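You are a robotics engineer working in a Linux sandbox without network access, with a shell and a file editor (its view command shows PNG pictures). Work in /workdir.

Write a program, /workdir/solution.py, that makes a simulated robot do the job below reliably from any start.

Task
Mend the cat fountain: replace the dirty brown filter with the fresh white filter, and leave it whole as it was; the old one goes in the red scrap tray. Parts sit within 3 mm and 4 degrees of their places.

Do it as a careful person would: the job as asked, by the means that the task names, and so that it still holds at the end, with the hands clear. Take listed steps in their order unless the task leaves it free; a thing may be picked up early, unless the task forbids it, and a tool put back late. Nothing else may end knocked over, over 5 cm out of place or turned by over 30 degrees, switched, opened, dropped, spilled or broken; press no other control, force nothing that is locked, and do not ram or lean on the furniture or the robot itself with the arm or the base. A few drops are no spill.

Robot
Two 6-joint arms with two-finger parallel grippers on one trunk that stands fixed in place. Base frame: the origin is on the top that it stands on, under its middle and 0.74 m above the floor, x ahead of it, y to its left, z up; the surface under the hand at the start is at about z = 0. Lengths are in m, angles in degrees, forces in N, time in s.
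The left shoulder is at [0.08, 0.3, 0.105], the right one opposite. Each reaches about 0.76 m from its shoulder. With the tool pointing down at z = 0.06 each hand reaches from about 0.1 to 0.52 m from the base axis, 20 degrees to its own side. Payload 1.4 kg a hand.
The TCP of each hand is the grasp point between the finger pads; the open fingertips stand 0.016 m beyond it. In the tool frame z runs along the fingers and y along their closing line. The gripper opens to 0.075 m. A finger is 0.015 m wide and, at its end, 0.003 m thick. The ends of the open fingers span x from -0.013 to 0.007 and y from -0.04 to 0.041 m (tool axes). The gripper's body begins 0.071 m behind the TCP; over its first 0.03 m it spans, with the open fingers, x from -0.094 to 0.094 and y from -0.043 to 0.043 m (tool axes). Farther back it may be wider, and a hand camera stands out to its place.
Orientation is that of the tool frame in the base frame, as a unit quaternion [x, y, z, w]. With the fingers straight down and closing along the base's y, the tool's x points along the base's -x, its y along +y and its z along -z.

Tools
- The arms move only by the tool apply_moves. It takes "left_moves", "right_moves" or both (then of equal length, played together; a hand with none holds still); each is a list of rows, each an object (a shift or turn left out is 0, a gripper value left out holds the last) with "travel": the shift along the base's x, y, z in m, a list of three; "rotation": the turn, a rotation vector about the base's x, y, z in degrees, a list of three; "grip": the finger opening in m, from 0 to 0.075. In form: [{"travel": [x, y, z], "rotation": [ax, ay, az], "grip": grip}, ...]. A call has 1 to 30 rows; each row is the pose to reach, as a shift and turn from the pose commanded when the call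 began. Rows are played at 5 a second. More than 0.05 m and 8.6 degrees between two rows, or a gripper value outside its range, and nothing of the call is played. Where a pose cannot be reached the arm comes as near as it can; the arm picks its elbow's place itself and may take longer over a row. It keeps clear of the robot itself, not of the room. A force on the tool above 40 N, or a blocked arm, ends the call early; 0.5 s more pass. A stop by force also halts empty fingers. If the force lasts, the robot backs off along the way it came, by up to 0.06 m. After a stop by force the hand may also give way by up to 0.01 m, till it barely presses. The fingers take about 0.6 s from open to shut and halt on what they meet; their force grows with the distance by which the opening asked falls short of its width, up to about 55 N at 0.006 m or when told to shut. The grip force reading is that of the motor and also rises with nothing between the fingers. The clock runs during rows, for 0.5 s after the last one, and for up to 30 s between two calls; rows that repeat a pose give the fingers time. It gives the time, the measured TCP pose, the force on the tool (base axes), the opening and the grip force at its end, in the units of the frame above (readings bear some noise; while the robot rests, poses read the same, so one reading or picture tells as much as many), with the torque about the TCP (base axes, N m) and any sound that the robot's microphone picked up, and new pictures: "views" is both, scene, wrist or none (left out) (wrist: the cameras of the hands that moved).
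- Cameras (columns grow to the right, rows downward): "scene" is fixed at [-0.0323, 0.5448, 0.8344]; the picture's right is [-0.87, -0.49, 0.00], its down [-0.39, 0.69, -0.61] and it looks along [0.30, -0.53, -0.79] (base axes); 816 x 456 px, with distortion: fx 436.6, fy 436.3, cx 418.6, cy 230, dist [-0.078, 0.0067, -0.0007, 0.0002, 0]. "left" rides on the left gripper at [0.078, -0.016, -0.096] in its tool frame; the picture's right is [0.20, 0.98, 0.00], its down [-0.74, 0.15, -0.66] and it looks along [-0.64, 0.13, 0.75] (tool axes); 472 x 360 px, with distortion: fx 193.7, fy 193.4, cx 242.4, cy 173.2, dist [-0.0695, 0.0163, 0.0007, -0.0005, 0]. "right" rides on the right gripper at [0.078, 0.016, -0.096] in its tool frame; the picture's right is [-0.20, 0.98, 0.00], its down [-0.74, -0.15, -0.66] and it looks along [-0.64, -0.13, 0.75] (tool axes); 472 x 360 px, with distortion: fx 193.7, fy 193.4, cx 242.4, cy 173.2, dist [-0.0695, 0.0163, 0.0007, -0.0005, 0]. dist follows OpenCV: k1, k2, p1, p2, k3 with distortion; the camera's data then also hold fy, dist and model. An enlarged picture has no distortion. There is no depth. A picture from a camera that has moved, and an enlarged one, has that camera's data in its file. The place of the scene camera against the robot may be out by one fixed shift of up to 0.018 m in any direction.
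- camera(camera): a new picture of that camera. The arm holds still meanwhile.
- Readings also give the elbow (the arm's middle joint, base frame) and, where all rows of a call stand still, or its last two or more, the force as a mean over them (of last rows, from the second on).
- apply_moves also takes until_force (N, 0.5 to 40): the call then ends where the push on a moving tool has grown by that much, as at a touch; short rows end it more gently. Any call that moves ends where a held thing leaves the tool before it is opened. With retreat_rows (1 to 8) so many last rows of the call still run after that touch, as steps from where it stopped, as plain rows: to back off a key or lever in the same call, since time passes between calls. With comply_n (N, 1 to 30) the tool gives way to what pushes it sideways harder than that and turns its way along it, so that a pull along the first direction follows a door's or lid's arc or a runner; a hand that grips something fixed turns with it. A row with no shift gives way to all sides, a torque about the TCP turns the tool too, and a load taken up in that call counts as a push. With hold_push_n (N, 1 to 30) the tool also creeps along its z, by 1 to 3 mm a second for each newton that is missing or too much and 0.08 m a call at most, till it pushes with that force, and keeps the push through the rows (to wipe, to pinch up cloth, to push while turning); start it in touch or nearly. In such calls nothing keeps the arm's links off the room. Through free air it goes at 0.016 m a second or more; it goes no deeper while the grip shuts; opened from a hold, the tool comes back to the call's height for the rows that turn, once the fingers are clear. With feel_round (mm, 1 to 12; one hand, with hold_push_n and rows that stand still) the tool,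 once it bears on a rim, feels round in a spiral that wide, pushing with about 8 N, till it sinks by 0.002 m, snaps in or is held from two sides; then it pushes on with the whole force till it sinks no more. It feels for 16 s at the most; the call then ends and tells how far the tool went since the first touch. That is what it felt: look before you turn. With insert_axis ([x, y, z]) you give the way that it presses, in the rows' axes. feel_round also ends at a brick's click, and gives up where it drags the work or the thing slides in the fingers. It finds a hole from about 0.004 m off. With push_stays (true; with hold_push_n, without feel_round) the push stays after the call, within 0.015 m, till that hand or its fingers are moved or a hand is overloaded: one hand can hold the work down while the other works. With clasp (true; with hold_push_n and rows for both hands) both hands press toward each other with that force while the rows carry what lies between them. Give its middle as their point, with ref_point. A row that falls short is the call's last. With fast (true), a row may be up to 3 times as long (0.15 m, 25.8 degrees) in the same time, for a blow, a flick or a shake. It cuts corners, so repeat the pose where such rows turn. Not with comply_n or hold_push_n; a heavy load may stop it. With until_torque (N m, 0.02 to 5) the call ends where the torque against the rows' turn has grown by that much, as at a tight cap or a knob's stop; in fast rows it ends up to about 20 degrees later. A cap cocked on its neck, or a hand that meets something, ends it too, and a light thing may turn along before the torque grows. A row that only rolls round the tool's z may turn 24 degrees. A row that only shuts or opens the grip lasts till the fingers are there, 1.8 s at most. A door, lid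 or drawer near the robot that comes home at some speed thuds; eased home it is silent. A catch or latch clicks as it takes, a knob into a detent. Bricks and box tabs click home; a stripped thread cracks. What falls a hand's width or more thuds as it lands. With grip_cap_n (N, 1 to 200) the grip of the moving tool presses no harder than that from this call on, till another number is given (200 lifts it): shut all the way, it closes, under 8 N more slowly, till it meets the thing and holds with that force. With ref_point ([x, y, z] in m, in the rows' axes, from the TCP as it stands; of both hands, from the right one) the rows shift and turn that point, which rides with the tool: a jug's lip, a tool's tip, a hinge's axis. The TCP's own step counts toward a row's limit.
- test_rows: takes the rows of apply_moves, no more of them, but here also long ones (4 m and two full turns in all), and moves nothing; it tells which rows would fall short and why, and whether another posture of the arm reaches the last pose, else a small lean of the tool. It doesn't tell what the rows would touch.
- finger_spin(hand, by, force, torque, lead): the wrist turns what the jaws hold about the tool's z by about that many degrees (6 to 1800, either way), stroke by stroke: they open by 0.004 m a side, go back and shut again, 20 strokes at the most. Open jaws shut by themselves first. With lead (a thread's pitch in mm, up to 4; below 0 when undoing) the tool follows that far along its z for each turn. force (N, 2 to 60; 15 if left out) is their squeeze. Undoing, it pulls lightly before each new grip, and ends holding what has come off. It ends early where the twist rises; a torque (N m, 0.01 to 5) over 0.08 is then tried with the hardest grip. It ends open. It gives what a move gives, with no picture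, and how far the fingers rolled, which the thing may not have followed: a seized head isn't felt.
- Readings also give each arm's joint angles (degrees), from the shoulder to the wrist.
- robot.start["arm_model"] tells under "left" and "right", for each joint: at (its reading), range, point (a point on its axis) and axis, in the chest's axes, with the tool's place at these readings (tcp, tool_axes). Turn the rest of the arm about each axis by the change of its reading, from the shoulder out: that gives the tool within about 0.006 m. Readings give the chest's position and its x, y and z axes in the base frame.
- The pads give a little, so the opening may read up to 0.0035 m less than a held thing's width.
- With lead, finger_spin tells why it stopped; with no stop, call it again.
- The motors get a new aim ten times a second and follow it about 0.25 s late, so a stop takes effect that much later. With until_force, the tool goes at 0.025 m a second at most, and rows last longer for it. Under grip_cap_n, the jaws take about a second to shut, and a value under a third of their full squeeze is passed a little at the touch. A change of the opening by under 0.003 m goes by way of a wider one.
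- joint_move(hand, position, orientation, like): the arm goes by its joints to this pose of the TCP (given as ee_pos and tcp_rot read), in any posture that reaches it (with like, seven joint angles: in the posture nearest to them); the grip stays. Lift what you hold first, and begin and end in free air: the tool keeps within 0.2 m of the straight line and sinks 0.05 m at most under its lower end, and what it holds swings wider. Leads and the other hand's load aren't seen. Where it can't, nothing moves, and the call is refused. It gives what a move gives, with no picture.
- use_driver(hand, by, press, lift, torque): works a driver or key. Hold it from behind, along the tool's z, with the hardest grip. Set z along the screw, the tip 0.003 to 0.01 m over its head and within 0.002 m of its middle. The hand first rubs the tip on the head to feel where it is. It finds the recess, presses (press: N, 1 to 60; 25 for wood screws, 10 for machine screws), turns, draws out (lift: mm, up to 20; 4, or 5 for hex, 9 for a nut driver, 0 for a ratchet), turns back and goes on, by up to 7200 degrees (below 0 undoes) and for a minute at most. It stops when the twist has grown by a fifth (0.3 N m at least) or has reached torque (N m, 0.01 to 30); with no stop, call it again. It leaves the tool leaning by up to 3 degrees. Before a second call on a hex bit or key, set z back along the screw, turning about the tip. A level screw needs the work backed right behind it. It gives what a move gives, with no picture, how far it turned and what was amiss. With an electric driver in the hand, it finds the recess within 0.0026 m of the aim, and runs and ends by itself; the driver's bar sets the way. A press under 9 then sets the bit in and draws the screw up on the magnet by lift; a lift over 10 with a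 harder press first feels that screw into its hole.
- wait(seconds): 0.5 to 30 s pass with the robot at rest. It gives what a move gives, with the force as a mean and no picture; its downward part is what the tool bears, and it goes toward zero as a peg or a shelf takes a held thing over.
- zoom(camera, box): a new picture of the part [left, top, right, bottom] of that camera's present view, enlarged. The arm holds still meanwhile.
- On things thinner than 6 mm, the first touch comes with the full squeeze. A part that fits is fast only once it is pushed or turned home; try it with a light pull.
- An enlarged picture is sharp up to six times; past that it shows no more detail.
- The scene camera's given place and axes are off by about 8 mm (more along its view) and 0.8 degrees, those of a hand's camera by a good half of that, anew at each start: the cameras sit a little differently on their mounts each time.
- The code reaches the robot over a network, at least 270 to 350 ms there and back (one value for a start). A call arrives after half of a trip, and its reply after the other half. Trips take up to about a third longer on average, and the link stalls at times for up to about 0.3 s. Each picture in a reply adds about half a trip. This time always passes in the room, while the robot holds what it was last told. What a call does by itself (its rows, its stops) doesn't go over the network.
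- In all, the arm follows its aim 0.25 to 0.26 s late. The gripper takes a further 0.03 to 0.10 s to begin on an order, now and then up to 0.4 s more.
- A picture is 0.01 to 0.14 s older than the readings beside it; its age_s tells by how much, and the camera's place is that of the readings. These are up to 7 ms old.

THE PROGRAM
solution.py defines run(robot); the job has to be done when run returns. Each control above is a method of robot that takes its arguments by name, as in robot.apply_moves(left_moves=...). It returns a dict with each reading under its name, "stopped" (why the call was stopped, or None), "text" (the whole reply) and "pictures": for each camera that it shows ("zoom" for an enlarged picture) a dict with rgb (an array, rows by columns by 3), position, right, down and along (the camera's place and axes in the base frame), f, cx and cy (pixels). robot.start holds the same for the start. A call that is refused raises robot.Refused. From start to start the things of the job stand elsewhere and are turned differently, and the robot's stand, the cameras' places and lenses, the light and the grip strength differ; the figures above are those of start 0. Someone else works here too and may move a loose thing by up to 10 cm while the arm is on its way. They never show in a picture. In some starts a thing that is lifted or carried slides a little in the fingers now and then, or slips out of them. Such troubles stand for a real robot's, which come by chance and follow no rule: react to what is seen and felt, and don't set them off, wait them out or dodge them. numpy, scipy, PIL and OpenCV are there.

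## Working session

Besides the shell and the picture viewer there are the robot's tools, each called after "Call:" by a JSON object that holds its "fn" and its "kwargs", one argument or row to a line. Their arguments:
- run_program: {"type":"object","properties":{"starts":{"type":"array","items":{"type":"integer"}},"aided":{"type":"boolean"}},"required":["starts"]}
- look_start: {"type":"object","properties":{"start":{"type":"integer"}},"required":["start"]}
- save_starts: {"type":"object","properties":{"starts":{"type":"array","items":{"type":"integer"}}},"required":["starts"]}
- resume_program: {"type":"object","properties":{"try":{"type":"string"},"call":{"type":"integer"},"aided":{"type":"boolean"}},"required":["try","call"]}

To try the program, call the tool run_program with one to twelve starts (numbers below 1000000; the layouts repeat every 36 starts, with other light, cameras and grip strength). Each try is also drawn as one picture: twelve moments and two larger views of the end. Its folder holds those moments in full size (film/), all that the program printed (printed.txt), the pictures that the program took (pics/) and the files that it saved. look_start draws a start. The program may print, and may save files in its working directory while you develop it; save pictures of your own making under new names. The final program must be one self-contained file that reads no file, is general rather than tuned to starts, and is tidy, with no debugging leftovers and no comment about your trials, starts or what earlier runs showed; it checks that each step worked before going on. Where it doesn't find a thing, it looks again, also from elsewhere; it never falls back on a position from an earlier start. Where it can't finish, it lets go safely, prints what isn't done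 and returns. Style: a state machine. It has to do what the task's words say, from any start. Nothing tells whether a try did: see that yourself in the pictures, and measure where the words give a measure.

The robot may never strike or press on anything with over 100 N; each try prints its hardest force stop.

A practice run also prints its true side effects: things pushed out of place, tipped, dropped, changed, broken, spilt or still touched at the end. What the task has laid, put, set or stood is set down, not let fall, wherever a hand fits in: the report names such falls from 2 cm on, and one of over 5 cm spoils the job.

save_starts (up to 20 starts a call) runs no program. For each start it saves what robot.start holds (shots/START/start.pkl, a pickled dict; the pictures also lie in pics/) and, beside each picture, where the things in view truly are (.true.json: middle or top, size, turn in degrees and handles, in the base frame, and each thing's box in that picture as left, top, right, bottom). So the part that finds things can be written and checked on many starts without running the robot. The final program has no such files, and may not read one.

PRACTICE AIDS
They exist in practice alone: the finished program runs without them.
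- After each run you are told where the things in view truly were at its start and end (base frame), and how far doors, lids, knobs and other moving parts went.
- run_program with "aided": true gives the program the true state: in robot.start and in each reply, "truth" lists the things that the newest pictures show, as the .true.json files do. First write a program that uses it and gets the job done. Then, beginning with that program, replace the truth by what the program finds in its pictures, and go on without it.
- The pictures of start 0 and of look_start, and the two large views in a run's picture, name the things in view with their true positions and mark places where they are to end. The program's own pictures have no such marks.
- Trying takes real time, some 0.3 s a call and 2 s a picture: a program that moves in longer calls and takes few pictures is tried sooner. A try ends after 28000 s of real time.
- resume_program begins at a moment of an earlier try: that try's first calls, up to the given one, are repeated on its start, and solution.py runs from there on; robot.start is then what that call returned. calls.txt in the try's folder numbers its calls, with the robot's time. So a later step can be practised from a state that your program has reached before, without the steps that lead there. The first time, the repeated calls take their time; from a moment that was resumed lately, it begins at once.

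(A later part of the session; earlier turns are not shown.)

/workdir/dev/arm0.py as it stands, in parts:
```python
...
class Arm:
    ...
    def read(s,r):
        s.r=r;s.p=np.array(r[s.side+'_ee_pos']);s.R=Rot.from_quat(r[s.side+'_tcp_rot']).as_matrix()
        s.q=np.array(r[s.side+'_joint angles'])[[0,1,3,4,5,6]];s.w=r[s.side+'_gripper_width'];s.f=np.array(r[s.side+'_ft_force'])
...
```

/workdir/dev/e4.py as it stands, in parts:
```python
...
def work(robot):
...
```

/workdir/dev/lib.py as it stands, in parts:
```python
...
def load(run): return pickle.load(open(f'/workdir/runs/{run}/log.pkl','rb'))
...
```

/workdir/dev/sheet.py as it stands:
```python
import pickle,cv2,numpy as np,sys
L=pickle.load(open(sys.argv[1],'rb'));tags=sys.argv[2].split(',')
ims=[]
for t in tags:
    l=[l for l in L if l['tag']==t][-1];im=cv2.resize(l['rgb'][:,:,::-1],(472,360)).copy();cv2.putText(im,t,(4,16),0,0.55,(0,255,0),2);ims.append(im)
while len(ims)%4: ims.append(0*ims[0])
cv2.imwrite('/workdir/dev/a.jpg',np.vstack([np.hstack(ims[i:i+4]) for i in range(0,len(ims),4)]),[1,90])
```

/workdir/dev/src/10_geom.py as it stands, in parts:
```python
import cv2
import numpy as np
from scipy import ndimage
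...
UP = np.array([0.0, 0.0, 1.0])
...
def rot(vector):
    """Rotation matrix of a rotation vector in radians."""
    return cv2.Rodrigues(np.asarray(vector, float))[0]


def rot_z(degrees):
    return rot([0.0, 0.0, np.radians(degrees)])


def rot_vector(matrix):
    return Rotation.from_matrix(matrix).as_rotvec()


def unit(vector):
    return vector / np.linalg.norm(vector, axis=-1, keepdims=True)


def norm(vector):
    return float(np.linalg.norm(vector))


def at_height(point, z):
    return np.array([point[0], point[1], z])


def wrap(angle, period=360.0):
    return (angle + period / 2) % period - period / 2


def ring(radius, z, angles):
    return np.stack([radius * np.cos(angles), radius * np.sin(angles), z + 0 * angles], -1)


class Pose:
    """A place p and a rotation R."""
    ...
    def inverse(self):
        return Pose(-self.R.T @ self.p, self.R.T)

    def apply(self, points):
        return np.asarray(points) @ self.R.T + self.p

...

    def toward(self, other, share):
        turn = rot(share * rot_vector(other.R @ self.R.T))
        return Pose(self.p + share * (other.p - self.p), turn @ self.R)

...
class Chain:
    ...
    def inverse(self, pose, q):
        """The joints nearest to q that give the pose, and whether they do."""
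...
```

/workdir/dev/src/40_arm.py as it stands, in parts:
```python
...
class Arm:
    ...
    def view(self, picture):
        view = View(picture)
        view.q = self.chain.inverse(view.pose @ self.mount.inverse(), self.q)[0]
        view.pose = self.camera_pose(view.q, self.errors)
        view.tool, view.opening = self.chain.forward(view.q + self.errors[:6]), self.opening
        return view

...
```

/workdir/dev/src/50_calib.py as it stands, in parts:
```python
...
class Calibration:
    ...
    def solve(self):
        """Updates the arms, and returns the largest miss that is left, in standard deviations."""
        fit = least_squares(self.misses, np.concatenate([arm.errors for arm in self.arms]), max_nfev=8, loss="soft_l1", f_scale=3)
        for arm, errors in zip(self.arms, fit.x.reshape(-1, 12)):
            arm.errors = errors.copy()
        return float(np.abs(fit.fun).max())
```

View /workdir/start0/pics/000_scene.png

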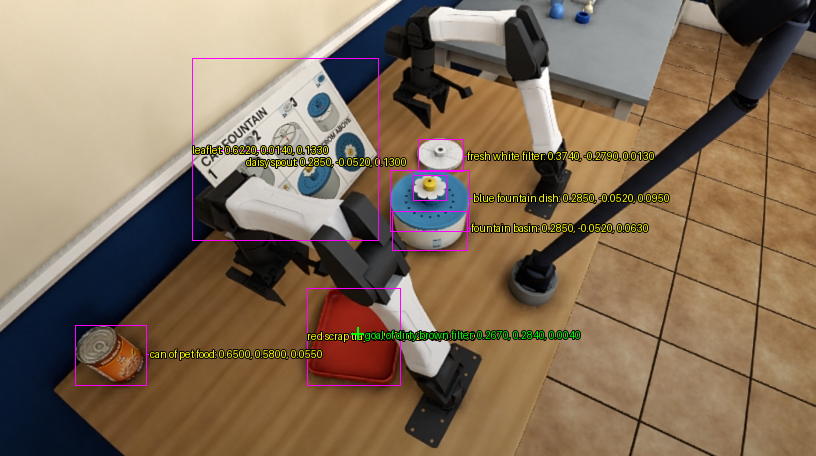

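View /workdir/dev/m0.jpg

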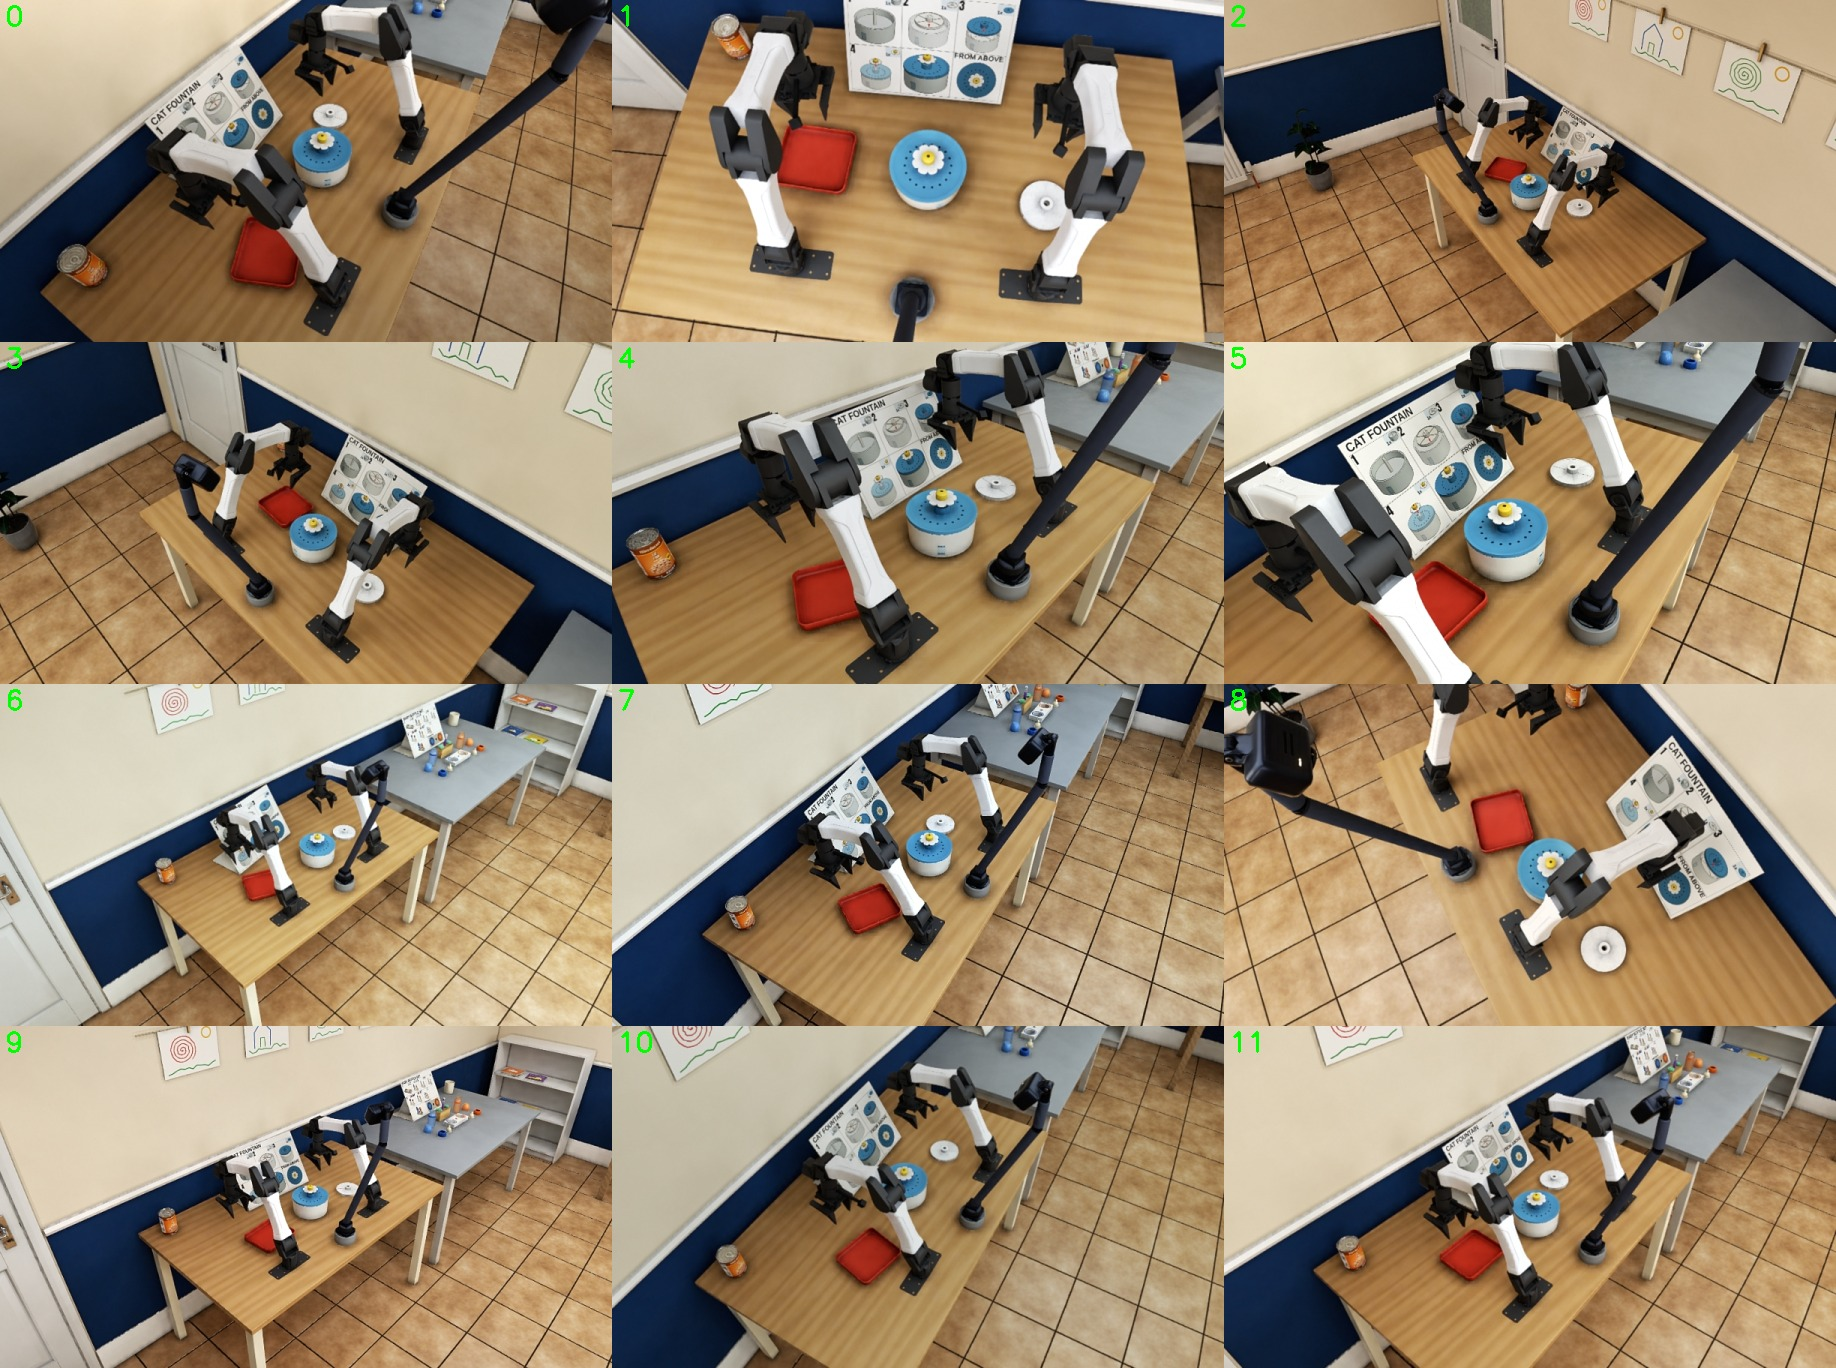

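```bash
cd /workdir; python3 dev/sheet.py runs/008_start1/log.pkl daisy_far,daisy_near,daisy_at,daisy_up,dish_near,dish_at,dish_up,dish_up_obs,old_far,old_near,old_up,old_over,new_near,new_at,new_over,new_over_obs; python3 - <<'E'
import json,glob
for s in range(36):
    try: t=json.load(open(f'/workdir/shots/{s}/pics/000_scene.true.json'))['things']
    except Exception: continue
    d={}
    for c in('scene','left','right'):
        for x in json.load(open(f'/workdir/shots/{s}/pics/000_{c}.true.json'))['things']:
            if 'centre' in x:d[x['name']]=x
    f=lambda n:(tuple(d[n]['centre'][:2]) if n in d else None)
    print(s,'F',f('fountain basin'),'new',f('fresh white filter'),'tray',f('red scrap tray'),'leaf',f('leaflet'),d.get('leaflet',{}).get('yaw'),'can',f('can of pet food'),[n for n in d if n not in('fountain basin','blue fountain dish','daisy spout','fresh white filter','dirty brown filter','red scrap tray','leaflet','can of pet food')])
E
```

```text
0 F (0.285, -0.052) new (0.374, -0.279) tray (0.267, 0.284) leaf (0.622, 0.014) -88.0 can (0.65, 0.58) []
1 F (0.306, -0.006) new (0.26, -0.307) tray (0.326, 0.287) leaf (0.634, 0.024) -90.0 can (0.65, 0.58) []
2 F (0.235, 0.0) new (0.397, -0.202) tray (0.262, 0.26) leaf (0.609, 0.079) -90.0 can (0.65, 0.58) []
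3 F (0.298, 0.027) new (0.294, -0.253) tray (0.365, 0.263) leaf (0.604, -0.009) -95.0 can (0.65, 0.58) []
4 F (0.229, -0.016) new (0.261, -0.299) tray (0.261, 0.296) leaf (0.523, -0.132) -86.0 can (0.65, 0.58) []
5 F (0.255, -0.065) new (0.285, -0.424) tray (0.296, 0.152) leaf (0.526, -0.139) -88.0 can None []
6 F (0.238, -0.059) new (0.28, -0.316) tray (0.272, 0.274) leaf (0.552, 0.117) -80.0 can (0.65, 0.58) []
7 F (0.231, -0.033) new (0.304, -0.261) tray (0.294, 0.297) leaf (0.598, -0.006) -83.0 can (0.65, 0.58) []
8 F (0.219, -0.166) new (0.245, -0.423) tray (0.18, 0.071) leaf (0.582, -0.255) -96.0 can (0.65, 0.38) []
9 F (0.28, -0.06) new (0.264, -0.339) tray (0.265, 0.231) leaf (0.587, -0.052) -92.0 can (0.65, 0.53) []
10 F (0.296, 0.016) new (0.27, -0.285) tray (0.257, 0.345) leaf (0.579, -0.059) -88.0 can (0.65, 0.63) []
11 F (0.267, -0.004) new (0.37, -0.262) tray (0.34, 0.283) leaf (0.607, -0.102) -84.0 can (0.65, 0.58) []
12 F (0.2, 0.092) new (0.168, -0.152) tray (0.251, 0.393) leaf (0.535, 0.126) -93.0 can None []
13 F (0.341, 0.009) new (0.252, -0.223) tray (0.275, 0.26) leaf (0.615, 0.083) -87.0 can (0.65, 0.58) []
14 F (0.236, 0.003) new (0.295, -0.227) tray (0.4, 0.265) leaf (0.523, -0.131) -83.0 can (0.65, 0.58) []
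15 F (0.269, -0.038) new (0.274, -0.277) tray (0.295, 0.225) leaf (0.568, -0.066) -88.0 can (0.6, 0.53) []
16 F (0.331, -0.052) new (0.363, -0.333) tray (0.332, 0.231) leaf (0.592, -0.138) -85.0 can (0.65, 0.53) []
18 F (0.299, 0.009) new (0.411, -0.217) tray (0.268, 0.275) leaf (0.618, -0.11) -88.0 can (0.65, 0.58) []
19 F (0.289, 0.001) new (0.238, -0.227) tray (0.302, 0.226) leaf (0.519, 0.068) -90.0 can (0.6, 0.63) []
20 F (0.318, -0.077) new (0.333, -0.327) tray (0.329, 0.294) leaf (0.607, 0.063) -92.0 can (0.65, 0.58) []
21 F (0.252, 0.017) new (0.325, -0.193) tray (0.241, 0.334) leaf (0.554, -0.052) -94.0 can (0.65, 0.63) []
22 F (0.236, 0.068) new (0.226, -0.159) tray (0.373, 0.377) leaf (0.598, 0.085) -93.0 can None []
23 F (0.219, 0.027) new (0.27, -0.263) tray (0.331, 0.285) leaf (0.556, 0.076) -87.0 can (0.6, 0.63) []
24 F (0.232, 0.041) new (0.336, -0.231) tray (0.259, 0.334) leaf (0.577, 0.019) -81.0 can None []
25 F (0.232, -0.036) new (0.233, -0.311) tray (0.289, 0.228) leaf (0.482, -0.131) -94.0 can (0.55, 0.58) []
26 F (0.264, 0.054) new (0.318, -0.22) tray (0.235, 0.324) leaf (0.577, 0.176) -76.0 can (0.65, 0.63) []
27 F (0.265, -0.041) new (0.303, -0.277) tray (0.279, 0.246) leaf (0.596, -0.089) -99.0 can (0.65, 0.58) []
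28 F (0.245, 0.063) new (0.228, -0.143) tray (0.283, 0.281) leaf (0.539, 0.157) -97.0 can (0.65, 0.63) []
29 F (0.314, 0.013) new (0.439, -0.253) tray (0.274, 0.334) leaf (0.582, 0.161) -105.0 can (0.65, 0.63) []
30 F (0.271, 0.039) new (0.307, -0.196) tray (0.26, 0.343) leaf (0.567, 0.108) -104.0 can None []
31 F (0.374, 0.211) new (0.208, 0.078) tray (0.518, 0.462) leaf (0.677, 0.094) -148.0 can None []
32 F (0.356, 0.193) new (0.132, 0.12) tray (0.237, 0.442) leaf (0.613, 0.109) -90.0 can None []
33 F (0.214, -0.001) new (0.226, -0.246) tray (0.256, 0.264) leaf (0.564, -0.104) -72.0 can (0.65, 0.58) []
34 F (0.33, -0.032) new (0.324, -0.276) tray (0.297, 0.246) leaf (0.582, 0.052) -90.0 can (0.65, 0.58) []
35 F (0.238, 0.007) new (0.241, -0.275) tray (0.243, 0.252) leaf (0.527, 0.064) -98.0 can (0.65, 0.58) []
```

View /workdir/dev/a.jpg

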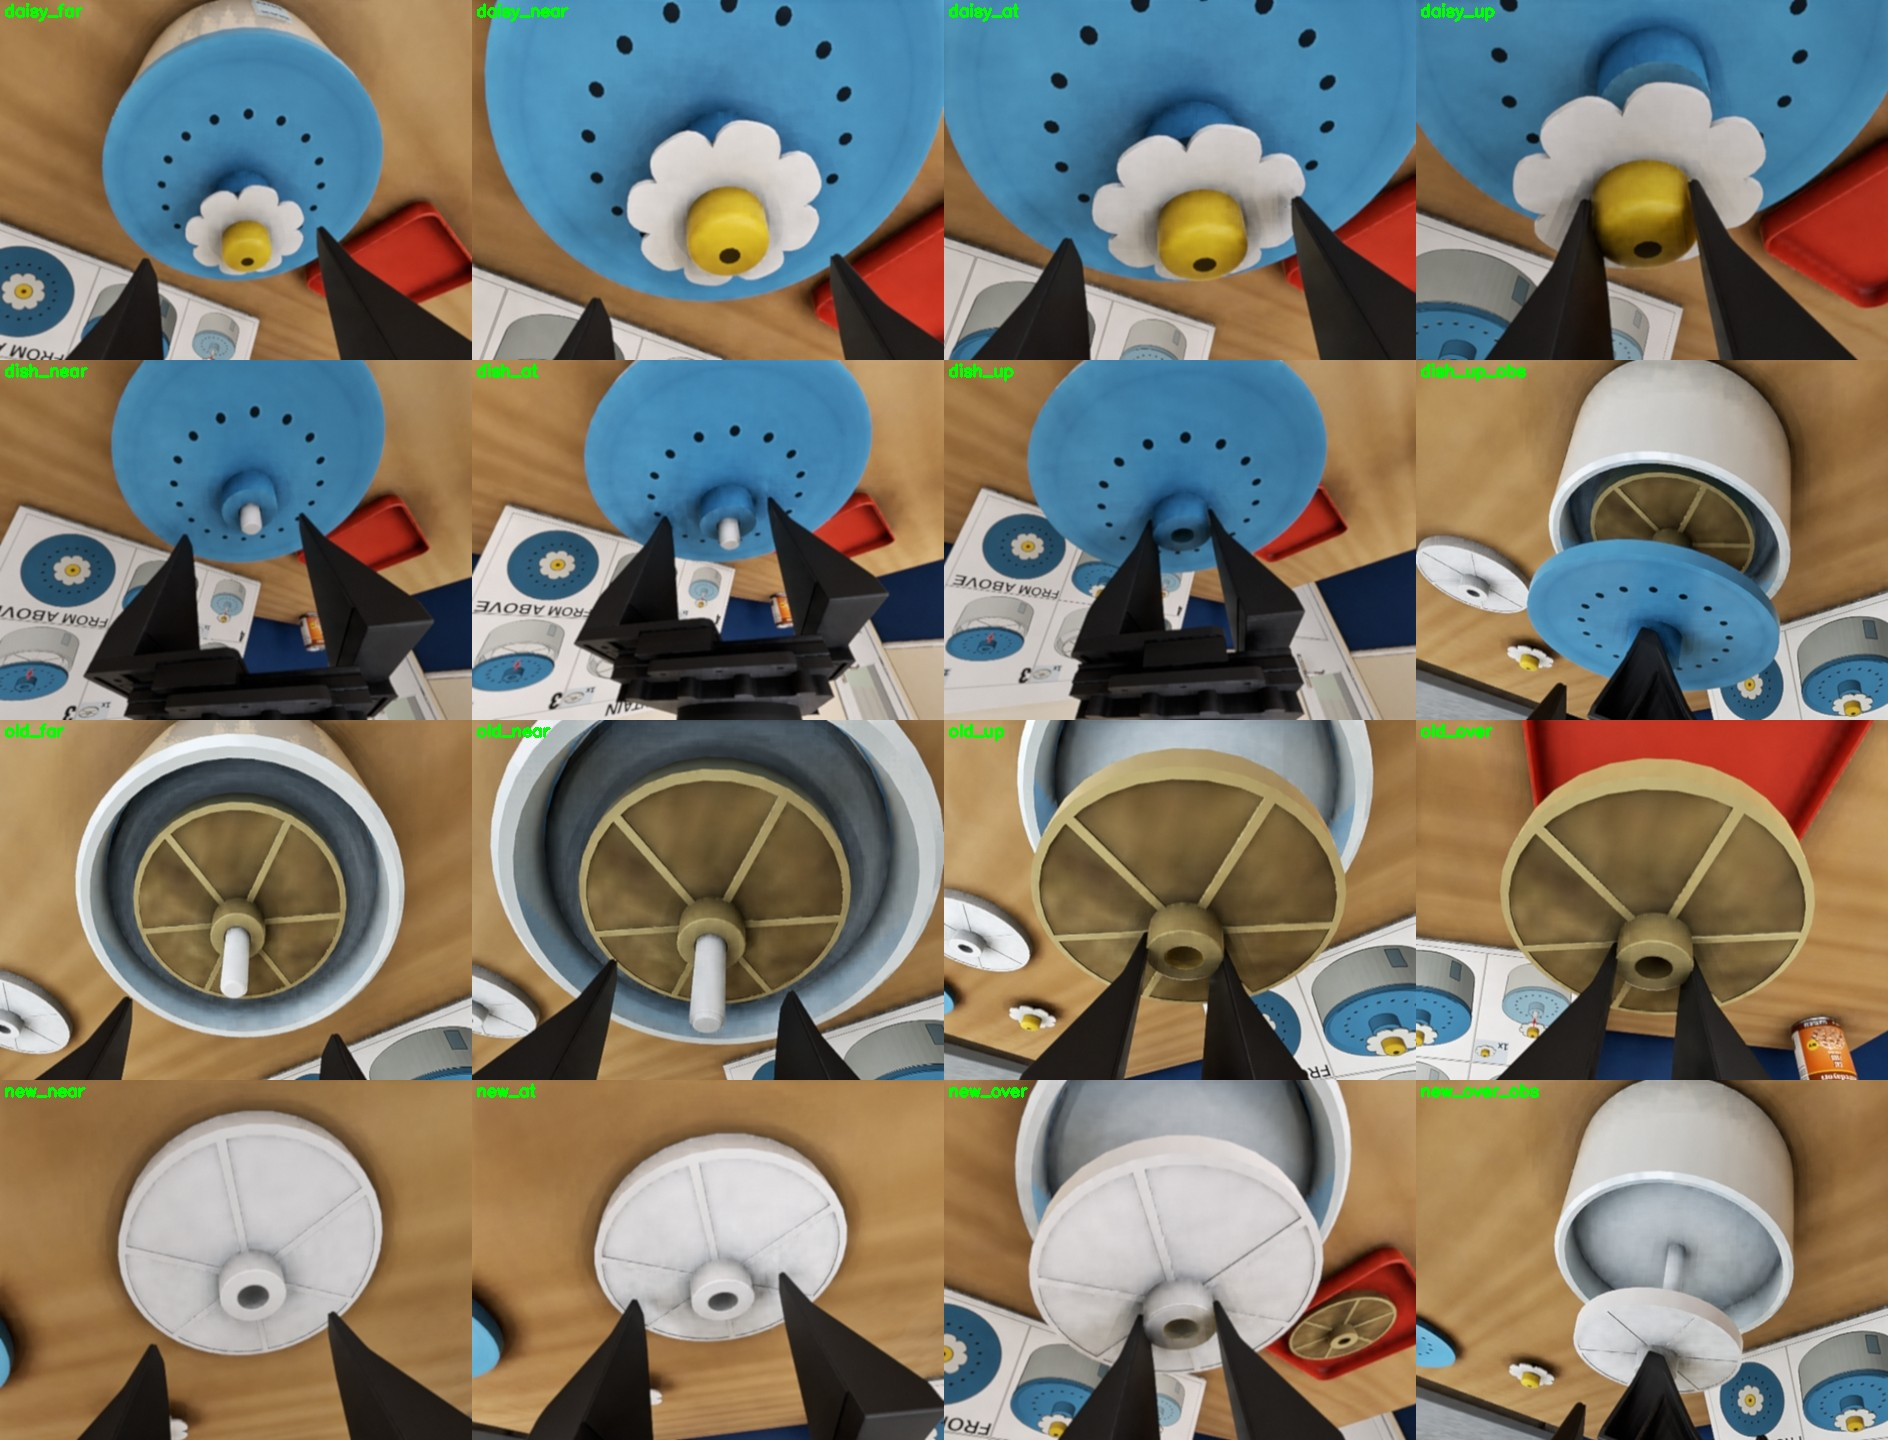

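```bash
cd /workdir/dev; mkdir -p old; cp -r src old/; rm src/30_tmp.py src/32_fit.py
python3 - <<'E'
s=open('src/10_geom.py').read()
s=s.replace('''import cv2
import numpy as np''','''"""Mends the cat fountain.

The daisy and the dish are lifted off the basin's pipe and laid aside, the dirty filter goes into the scrap tray,
and the fresh filter, the dish and the daisy are threaded back on. Things are found by colour and measured by
fitting their outlines to the pictures of the hands' cameras; `Job` is the state machine that does the work.
"""
from collections import Counter
from dataclasses import dataclass
from enum import Enum
from functools import lru_cache
from itertools import product

import cv2
import numpy as np''',1)
s=s.replace('''def ring(radius, z, angles):''','''def heading(degrees):
    return rot_z(degrees)[:, 0]


def ring(radius, z, angles):''')
s=s.replace('''    def toward(self, other, share):''','''    def turned(self, degrees):
        """Turned about its own z axis."""
        return Pose(self.p, self.R @ rot_z(degrees))

    def level(self, z):
        return Pose(at_height(self.p, z), rot_z(self.yaw))

    def toward(self, other, share):''')
open('src/10_geom.py','w').write(s)
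E
cat > src/20_view.py <<'E'


# ---------------------------------------------------------------- pictures

class View:
    """A picture with the pose and the lens of its camera."""

    def __init__(self, picture):
        self.rgb = np.asarray(picture["rgb"]).astype(np.float32)
        axes = np.array([picture["right"], picture["down"], picture["along"]]).T
        self.pose = Pose(picture["position"], Rotation.from_matrix(axes).as_matrix())
        self.f = picture["f"]
        self.K = np.array([[self.f, 0, picture["cx"]], [0, picture.get("fy", self.f), picture["cy"]], [0, 0, 1.0]])
        self.dist = np.array(picture.get("dist", np.zeros(5)), float)
        self.size = np.array(self.rgb.shape[1::-1])
        self.channels, self.masks = contrasts(self.rgb), colours(self.rgb)

    def project(self, points):
        """Pixels of points; those far outside the field of view land far outside the picture."""
        c = (points - self.pose.p) @ self.pose.R
        x, y = (c[..., i] / np.maximum(c[..., 2], 1e-4) for i in (0, 1))
        r2 = np.minimum(x * x + y * y, 4.0)
        k1, k2, p1, p2, k3 = self.dist
        gain = 1 + r2 * (k1 + r2 * (k2 + r2 * k3))
        xs, ys = np.clip(x, -2, 2), np.clip(y, -2, 2)
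        u = x * gain + 2 * p1 * xs * ys + p2 * (r2 + 2 * xs * xs)
        v = y * gain + 2 * p2 * xs * ys + p1 * (r2 + 2 * ys * ys)
        return np.stack([self.K[0, 0] * u + self.K[0, 2], self.K[1, 1] * v + self.K[1, 2]], -1)

    def rays(self, pixels):
        flat = cv2.undistortPoints(np.array(pixels, float).reshape(-1, 1, 2), self.K, self.dist).reshape(-1, 2)
        return np.c_[flat, np.ones(len(flat))] @ self.pose.R.T

    def on_plane(self, pixels, plane):
        """Where the pixels' rays meet the xy plane of a pose, in that pose's axes."""
        eye, rays = plane.inverse().apply(self.pose.p), self.rays(pixels) @ plane.R
        return eye - rays * (eye[2] / rays[:, 2:])

    def inside(self, pixels, margin=1.0):
        return ((pixels >= margin) & (pixels <= self.size - 1 - margin)).all(-1)

    def scale(self, point):
        """Pixels to a metre at the point."""
        return self.f / max((point - self.pose.p) @ self.pose.R[:, 2], 0.02)

    def shows(self, points, covers=()):
        """Which points are in the picture, and behind neither a gripper nor one of the covers."""
        pixels = self.project(points)
        shown = self.inside(pixels, 4) & (sample(self.masks["gripper"], pixels[None])[0] < 0.5)
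        for cover in covers:
            shown &= ~cover.hides(points, self.pose.p)
        return shown


@dataclass
class Cover:
    """A cylinder round a pose's z axis that hides what lies behind it."""
    pose: Pose
    radius: float
    low: float
    high: float

    def hides(self, points, eye):
        points, eye = self.pose.inverse().apply(points), self.pose.inverse().apply(eye)
        rays = eye - points
        ends = np.sort((np.array([self.low, self.high]) - points[:, 2:]) / (rays[:, 2:] + 1e-9), axis=1)
        first, last = np.maximum(ends[:, 0], 0.0), np.minimum(ends[:, 1], 1.0)
        nearest = np.clip(-(points[:, :2] * rays[:, :2]).sum(1) / (rays[:, :2] ** 2).sum(1), first, last)
        return (last > first) & (np.linalg.norm(points[:, :2] + nearest[:, None] * rays[:, :2], axis=1) < self.radius)


def contrasts(rgb):
    """For each colour, a picture in which things of that colour are bright."""
    r, g, b = cv2.split(rgb)
    return {"white": np.minimum(r, b), "blue": b - r, "yellow": np.minimum(r, g) - b, "brown": 1.5 * (g - b),
            "red": r - g, "light": g}


def colours(rgb):
    """For each colour, where the picture shows it. The dirty filter is a little greener than the wood."""
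    hue, saturation, value = cv2.split(cv2.cvtColor(cv2.blur(rgb, (3, 3)) / 255, cv2.COLOR_RGB2HSV))
    warm = (hue > 20) & (hue < 52) & (saturation > 0.28) & (saturation < 0.78) & (value > 0.22)
    greener = hue > (np.percentile(hue[warm], 35) + 4 if warm.any() else 0)
    black = ((rgb.max(2) < 62) & (np.ptp(rgb, axis=2) < 16)).astype(np.uint8)
    black = cv2.morphologyEx(black, cv2.MORPH_OPEN, np.ones((3, 3), np.uint8))
    masks = {"wood": warm & ~greener,
             "brown": warm & greener,
             "white": (saturation < 0.24) & (value > 0.36),
             "blue": (hue > 180) & (hue < 213) & (saturation > 0.28) & (value > 0.27),
             "red": (np.abs(wrap(hue)) < 16) & (saturation > 0.5) & (value > 0.18),
             "gripper": cv2.dilate(black, np.ones((7, 7), np.uint8))}
    return {name: mask.astype(np.float32) for name, mask in masks.items()}


def sample(image, pixels):
    """The image's values at a two-dimensional array of pixels."""
    pixels = np.clip(pixels, -9999, 9999).astype(np.float32)
    return cv2.remap(image, pixels[..., 0], pixels[..., 1], cv2.INTER_LINEAR, borderMode=cv2.BORDER_REPLICATE)
E
cat > src/25_parts.py <<'E'


# ---------------------------------------------------------------- the things and their shapes

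class Edge:
    """An edge round a thing's axis, given as (radius, height); the colour's contrast falls outward if sign > 0.

    A wall has a foot and a top: it shows its foot where it faces the camera, else its top, and at the heights
    of `sides` its two flanks. `shape` scales the radius by the angle.
    """

    def __init__(self, colour, sign, foot, top=None, count=72, sides=None, shape=np.ones_like, far_only=False):
        self.colour, self.sign, self.foot, self.top = colour, sign, foot, top or foot
        self.sides, self.shape, self.far_only = sides, shape, far_only
        self.angles = (np.arange(count) + 0.5) * 2 * np.pi / count

    def points(self, eye):
        """Points, tangents and outward directions in the thing's axes, seen from the eye."""
        (r0, z0), (r1, z1) = self.foot, self.top
        a, flare = self.angles, (r1 - r0) / max(z1 - z0, 1e-6)
        line = ring(self.shape(a), 0.0, a)
        tangents = unit(ring(self.shape(a + 0.01), 0.0, a + 0.01) - ring(self.shape(a - 0.01), 0.0, a - 0.01))
        outward = np.cross(tangents, UP)
        facing = ((eye - line * r0 - z0 * UP) * (outward - flare * UP)).sum(1) > 0
        points = np.where(facing[:, None], line * r0 + z0 * UP, line * r1 + z1 * UP)
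        if self.far_only:
            points, tangents, outward = points[~facing], tangents[~facing], outward[~facing]
        reach = (r0 + flare * (eye[2] - z0)) / max(norm(eye[:2]), 1e-6)
        if self.sides is not None and abs(reach) < 0.95:
            heights = np.tile(self.sides, 2)
            a = np.arctan2(eye[1], eye[0]) + np.repeat([-1, 1], len(self.sides)) * np.arccos(reach)
            points = np.vstack([points, ring(r0 + flare * (heights - z0), heights, a)])
            tangents = np.vstack([tangents, ring(flare, 1.0, a)])
            outward = np.vstack([outward, ring(1.0, 0.0, a)])
        return points, tangents, outward


@dataclass(frozen=True, eq=False)
class Thing:
    """A thing's shape in its own axes, z up from its foot."""
    name: str
    colour: str
    radius: float
    body: tuple                 # between these heights it has about that radius
    height: float
    edges: tuple
    hub: tuple = (0.0, 0.0)     # radius and lower end of what stands up in its middle
    period: float = 360.0       # it looks the same after this turn
    seat: float = 0.0           # height of its foot in the whole fountain
    bore: float = 0.0           # height of its bore's mouth
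    grip: float = 0.0           # height at which it is held; 0 for what isn't handled
    width: float = 0.0          # the opening that holds it

    def bounds(self, pose, margin):
        around = np.radians(np.arange(0, 360, 15))
        return pose.apply(np.vstack([ring(self.radius + margin, z, around) for z in (0.0, self.body[1])]
                                    + [(self.height + margin) * UP]))

    def covers(self, pose):
        return [Cover(pose, self.radius + 0.004, self.body[0] - 0.003, self.body[1] + 0.003),
                Cover(pose, self.hub[0] + 0.003, 0.0, self.height + 0.003)]


def petals(angles):
    return 1 - 0.169 * np.abs(wrap(angles, np.pi / 4) / (np.pi / 8)) ** 3.2


def tray_sides(angles):
    return (np.abs(np.cos(angles)) ** 10 + np.abs(np.sin(angles) * 19 / 17) ** 10) ** -0.1


FILTER_SHAPE = dict(radius=0.063, body=(0.0, 0.012), height=0.026, hub=(0.017, 0.01), period=60.0, seat=0.056,
                    grip=0.02, width=0.0305)

BASIN = Thing("basin", "white", 0.09, (0.006, 0.083), 0.125, hub=(0.0075, 0.056), edges=(
    Edge("white", 1, (0.08545, 0.0058), (0.08967, 0.0833), sides=np.linspace(0.01, 0.07, 9)),
    Edge("white", -1, (0.0824, 0.083)),
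    Edge("white", 1, (0.00705, 0.09), (0.00705, 0.1233), 12, np.linspace(0.095, 0.12, 5), far_only=True)))
DIRTY_FILTER = Thing("dirty filter", "brown", **FILTER_SHAPE, edges=(
    Edge("brown", 1, (0.0628, 0.0027), (0.0628, 0.012)),
    Edge("light", -1, (0.0596, 0.012))))
FRESH_FILTER = Thing("fresh filter", "white", **FILTER_SHAPE, edges=(
    Edge("white", 1, (0.0628, 0.0005), (0.0628, 0.012)),
    Edge("light", -1, (0.0075, 0.0256), count=12)))
DISH = Thing("dish", "blue", 0.091, (0.004, 0.014), 0.029, hub=(0.019, 0.009), period=20.0, seat=0.08, bore=0.005,
             grip=0.018, width=0.0386, edges=(Edge("blue", 1, (0.0905, 0.0046), (0.0905, 0.014)),))
DAISY = Thing("daisy", "white", 0.036, (0.015, 0.018), 0.036, hub=(0.0155, 0.017), period=45.0, seat=0.112,
              grip=0.025, width=0.0275, edges=(
    Edge("white", 1, (0.037, 0.0152), (0.037, 0.0172), 96, shape=petals),
    Edge("yellow", 1, (0.0146, 0.0173), (0.0146, 0.0317), 32, np.linspace(0.02, 0.028, 4)),
    Edge("light", -1, (0.0037, 0.036), count=12)))
TRAY = Thing("tray", "red", 0.092, (0.004, 0.022), 0.025, period=180.0, edges=(
    Edge("red", 1, (0.093, 0.002), (0.095, 0.024), 96, shape=tray_sides),))

DISH_HOLES = (0.0548, 0.009)    # radius and height of the ring of holes
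TRAY_FLOOR = 0.004
E
cat > src/30_fit.py <<'E'


# ---------------------------------------------------------------- measuring a thing in a picture

def match_edges(view, thing, pose, reach, covers):
    """For each visible point of the thing's edges: the point, its normal in the picture, the nearest strong
    edge pixel within reach (m) along that normal, and whether there is one."""
    eye, scale = pose.inverse().apply(view.pose.p), view.scale(pose.p)
    count = int(np.ceil(max(reach * scale, 2.0) * 2))
    steps = np.arange(-count - 4, count + 5) / 2
    hub = Cover(pose, *thing.hub, thing.height)
    found = [(np.zeros((0, 3)), np.zeros((0, 2)), np.zeros((0, 2)), np.zeros(0, bool))]
    for edge in thing.edges:
        model, tangents, outward = edge.points(eye)
        if len(model) == 0:
            continue
        points = pose.apply(model)
        if edge.foot[0] > hub.radius:
            keep = view.shows(points, [hub, *covers])
        elif edge.sign > 0:
            keep = view.shows(points, covers)
        else:
            keep = view.inside(view.project(points), 4)
        if not keep.any():
            continue
        model, points = model[keep], points[keep]
        pixels = view.project(points)
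        along = unit(view.project(points + 1e-4 * tangents[keep] @ pose.R.T) - pixels)
        normals = along[:, ::-1] * [1, -1]
        out = view.project(points + 1e-4 * outward[keep] @ pose.R.T) - pixels
        normals *= np.where((normals * out).sum(1) < 0, -1, 1)[:, None]
        grid = pixels[:, None] + steps[:, None] * normals[:, None]
        profile = sum(sample(view.channels[edge.colour], grid + k * along[:, None]) for k in (-1, 0, 1)) / 3
        fall = -2 * edge.sign * ndimage.gaussian_filter1d(profile, 1.5, axis=1, order=1)[:, 3:-3]
        peaks = (fall[:, 1:-1] >= fall[:, :-2]) & (fall[:, 1:-1] > fall[:, 2:])
        merit = peaks * np.sqrt(np.maximum(fall[:, 1:-1], 0)) * np.exp(-(steps[4:-4] / steps[-5]) ** 2 / 2)
        best, rows = merit.argmax(1), np.arange(len(model))
        left, peak, right = (fall[rows, best + k] for k in range(3))
        offset = steps[4:-4][best] + 0.25 * (left - right) / np.minimum(left - 2 * peak + right, -1e-6)
        good = (merit.max(1) > 0) & (peak > 2.5)
        found.append((model, normals, pixels + np.where(good, offset, 0)[:, None] * normals, good))
    return tuple(np.concatenate(column) for column in zip(*found))


def nudged(pose, x):
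    return Pose(pose.p + x[:3], rot(x[3:]) @ pose.R)


def adjust(misses, pose, prior, spread, tolerance, noise):
    """A robust Gauss-Newton fit of a pose. misses(pose) are in metres; spread is the prior's, in m and radians."""
    for _ in range(3):
        base = misses(pose)
        J = np.stack([(misses(nudged(pose, 1e-5 * axis)) - base) / 1e-5 for axis in np.eye(6)], 1)
        weights = np.clip(1 - (base / tolerance) ** 2, 0, None) ** 2 / noise ** 2
        drift = np.r_[pose.p - prior.p, rot_vector(pose.R @ prior.R.T)]
        H = J.T @ (J * weights[:, None]) + np.diag(spread ** -2.0)
        pose = nudged(pose, -np.linalg.solve(H, J.T @ (weights * base) + drift / spread ** 2))
    return pose


def fit_outline(view, thing, guess, spread, covers, reach):
    """The pose whose edges fit the picture best, and the share of its visible edge points that it explains."""
    pose, share = guess, 0.0
    while reach > 0.0009:
        model, normals, pixels, good = match_edges(view, thing, pose, reach, covers)
        if good.sum() < 15:
            return guess, 0.0
        scale = view.scale(pose.p)

        def misses(trial):
            return ((view.project(trial.apply(model[good])) - pixels[good]) * normals[good]).sum(1) / scale

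        pose = adjust(misses, pose, guess, spread, max(0.9 * reach, 1.5 / scale), max(0.0008, reach / 2))
        near = 0.0015 if thing is TRAY else 0.0005
        share = (np.abs(misses(pose)) < max(near, 0.8 / scale)).sum() / max(len(good), 40)
        reach *= 0.68
    return pose, share


def dark_dots(view):
    """The middles of the small dark spots that blue surrounds."""
    blue = view.rgb[..., 2]
    around = cv2.morphologyEx(blue, cv2.MORPH_CLOSE, np.ones((33, 33), np.uint8))
    count, labels, boxes, _ = cv2.connectedComponentsWithStats((blue < 0.6 * around).astype(np.uint8))
    dots = []
    for label, (x, y, w, h, _) in enumerate(boxes[1:], 1):
        if max(w, h) > 32 or min(x, y) < 2 or x + w + 2 > view.size[0] or y + h + 2 > view.size[1]:
            continue
        window = np.s_[y - 2:y + h + 2, x - 2:x + w + 2]
        rest = labels[window] != label
        if np.percentile(view.channels["blue"][window][rest], 15) > 18:
            depth = np.clip(0.9 * np.median(blue[window][rest]) - blue[window], 1e-6, None)
            dots.append(np.array(ndimage.center_of_mass(depth))[::-1] + [x - 2, y - 2])
    return np.array(dots).reshape(-1, 2)


def fit_holes(view, dots, guess):
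    """The dish's pose from its ring of holes, or None."""
    radius, z = DISH_HOLES
    pose, spread, step = guess, np.array([0.05, 0.05, 0.05, 0.3, 0.3, 0.5]), np.radians(DISH.period)
    for reach in (0.012, 0.006, 0.003, 0.001):
        flat = view.on_plane(dots, pose @ Pose(z * UP))
        on_ring = np.abs(np.hypot(*flat[:, :2].T) - radius) < reach
        if on_ring.sum() < 6:
            return None
        angles, pixels = np.arctan2(flat[on_ring, 1], flat[on_ring, 0]), dots[on_ring]
        phase = np.angle(np.exp(2j * np.pi * angles / step).sum()) * step / (2 * np.pi)
        model = ring(radius, z, np.round((angles - phase) / step) * step)
        scale = view.scale(pose.p)

        def misses(trial):
            return (view.project(trial.apply(model)) - pixels).ravel() / scale

        pose = adjust(misses, pose.turned(np.degrees(phase)), guess, spread, 2 * reach, 0.0002)
    close = np.linalg.norm(misses(pose).reshape(-1, 2), axis=1) < max(0.0003, 0.5 / scale)
    if close.sum() < max(6, 0.8 * len(close)):
        return None
    return pose.turned(wrap(guess.yaw - pose.yaw) - wrap(guess.yaw - pose.yaw, DISH.period))


def ribs_aligned(view, pose, covers):
    """A filter's pose, turned by the least that lays its x axis along a rib."""
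    angles = np.radians(np.arange(360.0))
    points = pose.apply(np.stack([ring(r, 0.0115, angles) for r in np.linspace(0.032, 0.054, 12)]))
    light = sample(view.channels["light"], view.project(points))
    shown = view.shows(points.reshape(-1, 3), [*covers, Cover(pose, 0.019, 0.0, 0.028)]).reshape(light.shape)
    change = (ndimage.gaussian_filter1d(light, 0.7, axis=1, order=1, mode="wrap") * shown).sum(0)
    lines = np.sqrt(np.abs(change) / np.maximum(shown.sum(0), 6))
    folded = ndimage.gaussian_filter1d(lines.reshape(6, 60).sum(0), 2.5, mode="wrap")
    return pose.turned(wrap(folded.argmax(), 60))


def measure(view, thing, guess, rough=False, covers=()):
    """The thing's pose as the picture shows it, or None. A rough guess may be centimetres off and turned any way."""
    reach = min(0.02, thing.radius / 3.5) if rough else 0.007
    if not thing.grip:
        spread = np.array([0.03, 0.03, 0.002, 0.007, 0.007, 0.3])
    elif rough:
        spread = np.array([0.04, 0.04, 0.03, 0.2, 0.2, 0.3])
    else:
        spread = np.array([0.01, 0.01, 0.005, 0.04, 0.04, 0.2])
    if thing is DISH:
        dots = dark_dots(view)
        if len(dots) < 6:
            return None
        return fit_holes(view, dots, guess) or fit_holes(
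            view, dots, fit_outline(view, DISH, guess, spread, covers, reach)[0])
    turns = {DAISY: (0, 15, -15), TRAY: range(0, 180, 20)}.get(thing, (0,)) if rough else (0,)
    pose, share = max((fit_outline(view, thing, guess.turned(turn), spread, covers, reach) for turn in turns),
                      key=lambda fit: fit[1])
    if share < 0.6:
        return None
    return ribs_aligned(view, pose, covers) if thing in (DIRTY_FILTER, FRESH_FILTER) else pose


# ---------------------------------------------------------------- searching the table

CELL = 0.004
TABLE = np.stack(np.meshgrid(np.arange(-0.1, 0.72, CELL), np.arange(-0.8, 0.8, CELL), [0.0], indexing="ij"), -1)[:, :, 0]


def from_above(view, image, z, covers=()):
    """An image of the view laid out on the table's grid at a height; 0 where the view doesn't show it."""
    points = TABLE + z * UP
    return sample(image, view.project(points)) * view.shows(points.reshape(-1, 3), covers).reshape(TABLE.shape[:2])


def ring_mean(image, inner, outer):
    steps = np.arange(-np.ceil(outer / CELL), np.ceil(outer / CELL) + 1) * CELL
    distance = np.hypot(*np.meshgrid(steps, steps))
    kernel = ((distance >= inner) & (distance <= outer)).astype(np.float32)
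    return cv2.filter2D(image.astype(np.float32), -1, kernel / kernel.sum(), borderType=cv2.BORDER_CONSTANT)


def search(view, thing, z, covers=()):
    """Places where a patch of the thing's colour and size stands at a height, with a score for each."""
    signs = view.masks[thing.colour] - view.masks["wood"]
    patch = np.minimum(*(from_above(view, signs, z + height, covers) for height in thing.body))
    score = (ring_mean(patch, 0.0, 0.95 * thing.radius)
             - 1.5 * ring_mean(patch > 0, 1.1 * thing.radius, 1.1 * thing.radius + 0.02))
    places = []
    while len(places) < 3 and score.max() > 0.2:
        best = np.unravel_index(score.argmax(), score.shape)
        places.append((float(score[best]), at_height(TABLE[best], z)))
        score[np.linalg.norm(TABLE - TABLE[best], axis=-1) < 1.2 * thing.radius] = 0
    return places


def free_room(view):
    """For each cell of the table's grid, how far smooth bare wood reaches round it."""
    light = view.channels["light"]
    smooth = np.abs(cv2.GaussianBlur(light, (0, 0), 0.8) - cv2.GaussianBlur(light, (0, 0), 3)) < 0.06 * light
    bare = cv2.erode(view.masks["wood"] * smooth, np.ones((3, 3), np.uint8))
    cells = np.pad(from_above(view, bare, 0.0) > 0.5, 1).astype(np.uint8)
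    return cv2.distanceTransform(cells, cv2.DIST_L2, 5)[1:-1, 1:-1] * CELL
E
cat > lib.py <<'E'
import glob,pickle,os,time,json,sys
for _f in sorted(glob.glob('/workdir/dev/src/*.py')): exec(compile(open(_f).read(),_f,'exec'))
np.set_printoptions(suppress=True,linewidth=170,precision=1)
def mkview(l):
    K=l['K'];R=l['R'];rgb=l['rgb']
    if rgb.ndim==1: rgb=cv2.imdecode(rgb,1)
    v=View(dict(rgb=rgb,position=l['p'],right=R[:,0],down=R[:,1],along=R[:,2],f=K[0,0],fy=K[1,1],cx=K[0,2],cy=K[1,2],dist=l['dist']))
    if l.get('tp') is not None: v.tool=Pose(l['tp'],l['tR']);v.opening=l['w']
    return v
def load(run): return pickle.load(open(f'/workdir/runs/{run}/log.pkl','rb'))
def byTag(L,t): return mkview([l for l in L if l['tag']==t][-1])
def draw(v,pts,k=2,cols=None,text=None):
    im=cv2.resize(v.rgb[:,:,::-1].astype(np.uint8),None,fx=k,fy=k,interpolation=cv2.INTER_CUBIC)
    for i,u in enumerate(v.project(pts) if len(pts) else []):
        if abs(u).max()<5000: cv2.circle(im,tuple(np.round((u+0.5)*k-0.5).astype(int).tolist()),1,(0,0,255) if cols is None or not cols[i] else (0,255,0),-1)
    if text: cv2.putText(im,text,(4,14*k),0,0.45*k,(255,0,255),k)
    return im
def drawfit(v,thing,pose,covers=(),k=2,text=None):
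    if pose is None: return draw(v,[],k,text=(text or '')+' NONE')
    m,n,px,g=match_edges(v,thing,pose,0.001,covers)
    return draw(v,pose.apply(m),k,g,text)
def sheet(ims,n,size=None,name='a.jpg'):
    size=size or ims[0].shape[1::-1]
    ims=[cv2.resize(i,size,interpolation=cv2.INTER_AREA) for i in ims]
    while len(ims)%n: ims.append(0*ims[0])
    cv2.imwrite('/workdir/dev/'+name,np.vstack([np.hstack(ims[i:i+n]) for i in range(0,len(ims),n)]),[1,90])
E
cat > t1.py <<'E'
exec(open('/workdir/dev/lib.py').read())
L=load('008_start1');F=np.array([0.3056,-0.0013,0])
T=[('daisy_far',DAISY,F+.112*UP),('daisy_near',DAISY,F+.112*UP),('daisy_at',DAISY,F+.112*UP),('daisy_up',DAISY,F+[0,-.006,.134]),('daisy_up',DISH,F+.08*UP),('daisy_done',DAISY,[.4,-.42,0]),
('dish_at',DISH,F+.08*UP),('dish_up_obs',DISH,F+[0,-.006,.134]),('dish_up_obs',BASIN,F),('old_far',DIRTY_FILTER,F+.056*UP),('old_at',DIRTY_FILTER,F+.056*UP),('old_up',DIRTY_FILTER,F+.134*UP),('old_done',DIRTY_FILTER,[.332,.285,.004]),('old_done',TRAY,[.326,.287,0]),('old_over',TRAY,[.326,.287,0]),
('new_far',FRESH_FILTER,[.26,-.303,0]),('new_at',FRESH_FILTER,[.26,-.303,0]),('new_over',FRESH_FILTER,F+[0,-.006,.134]),('new_over_obs',FRESH_FILTER,F+[0,-.006,.134]),('new_over_obs',BASIN,F)]
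ims=[]
for tag,th,p in T:
    v=byTag(L,tag);t=time.time();cov=[]
    if tag=='dish_up_obs' and th is BASIN: cov=DISH.covers(last)
    if tag=='new_over_obs' and th is BASIN: cov=FRESH_FILTER.covers(last)
    if tag=='old_over': cov=DIRTY_FILTER.covers(Pose([.329,.287,.137]))
    s=search(v,th,p[2],cov);t1=time.time()
    g=Pose(p);pose=measure(v,th,g,True,cov);t2=time.time()
    p2=measure(v,th,Pose(s[0][1]),True,cov) if s else None
    print(tag,th.name,[(round(a,2),((b-p)*1e3)[:2]) for a,b in s],pose and ((pose.p-p)*1e3,round(pose.tilt,1),round(pose.yaw,1)),p2 and pose and (p2.p-pose.p)*1e3,round(t1-t,2),round(t2-t1,2))
    last=pose;ims.append(drawfit(v,th,pose,cov,text=tag))
sheet(ims,5,(400,303))
E
python3 t1.py
```

```text
Traceback (most recent call last):
  File "/workdir/dev/t1.py", line 12, in <module>
    s=search(v,th,p[2],cov);t1=time.time()
  File "/workdir/dev/src/30_fit.py", line 178, in search
    patch = np.minimum(*(from_above(view, signs, z + height, covers) for height in thing.body))
  File "/workdir/dev/src/30_fit.py", line 178, in <genexpr>
    patch = np.minimum(*(from_above(view, signs, z + height, covers) for height in thing.body))
                         ~~~~~~~~~~^^^^^^^^^^^^^^^^^^^^^^^^^^^^^^^^^
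  File "/workdir/dev/src/30_fit.py", line 165, in from_above
    return sample(image, view.project(points)) * view.shows(points.reshape(-1, 3), covers).reshape(TABLE.shape[:2])
                                                 ~~~~~~~~~~^^^^^^^^^^^^^^^^^^^^^^^^^^^^^^^
  File "/workdir/dev/src/20_view.py", line 49, in shows
    shown = self.inside(pixels, 4) & (sample(self.masks["gripper"], pixels[None])[0] < 0.5)
                                      ~~~~~~^^^^^^^^^^^^^^^^^^^^^^^^^^^^^^^^^^^^^
  File "/workdir/dev/src/20_view.py", line 98, in sample
    return cv2.remap(image, pixels[..., 0], pixels[..., 1], cv2.INTER_LINEAR, borderMode=cv2.BORDER_REPLICATE)
           ~~~~~~~~~^^^^^^^^^^^^^^^^^^^^^^^^^^^^^^^^^^^^^^^^^^^^^^^^^^^^^^^^^^^^^^^^^^^^^^^^^^^^^^^^^^^^^^^^^^
cv2.error: OpenCV(4.12.0) /io/opencv/modules/imgproc/src/imgwarp.cpp:1713: error: (-215:Assertion failed) dst.cols < SHRT_MAX && dst.rows < SHRT_MAX && src.cols < SHRT_MAX && src.rows < SHRT_MAX in function 'remap'
```

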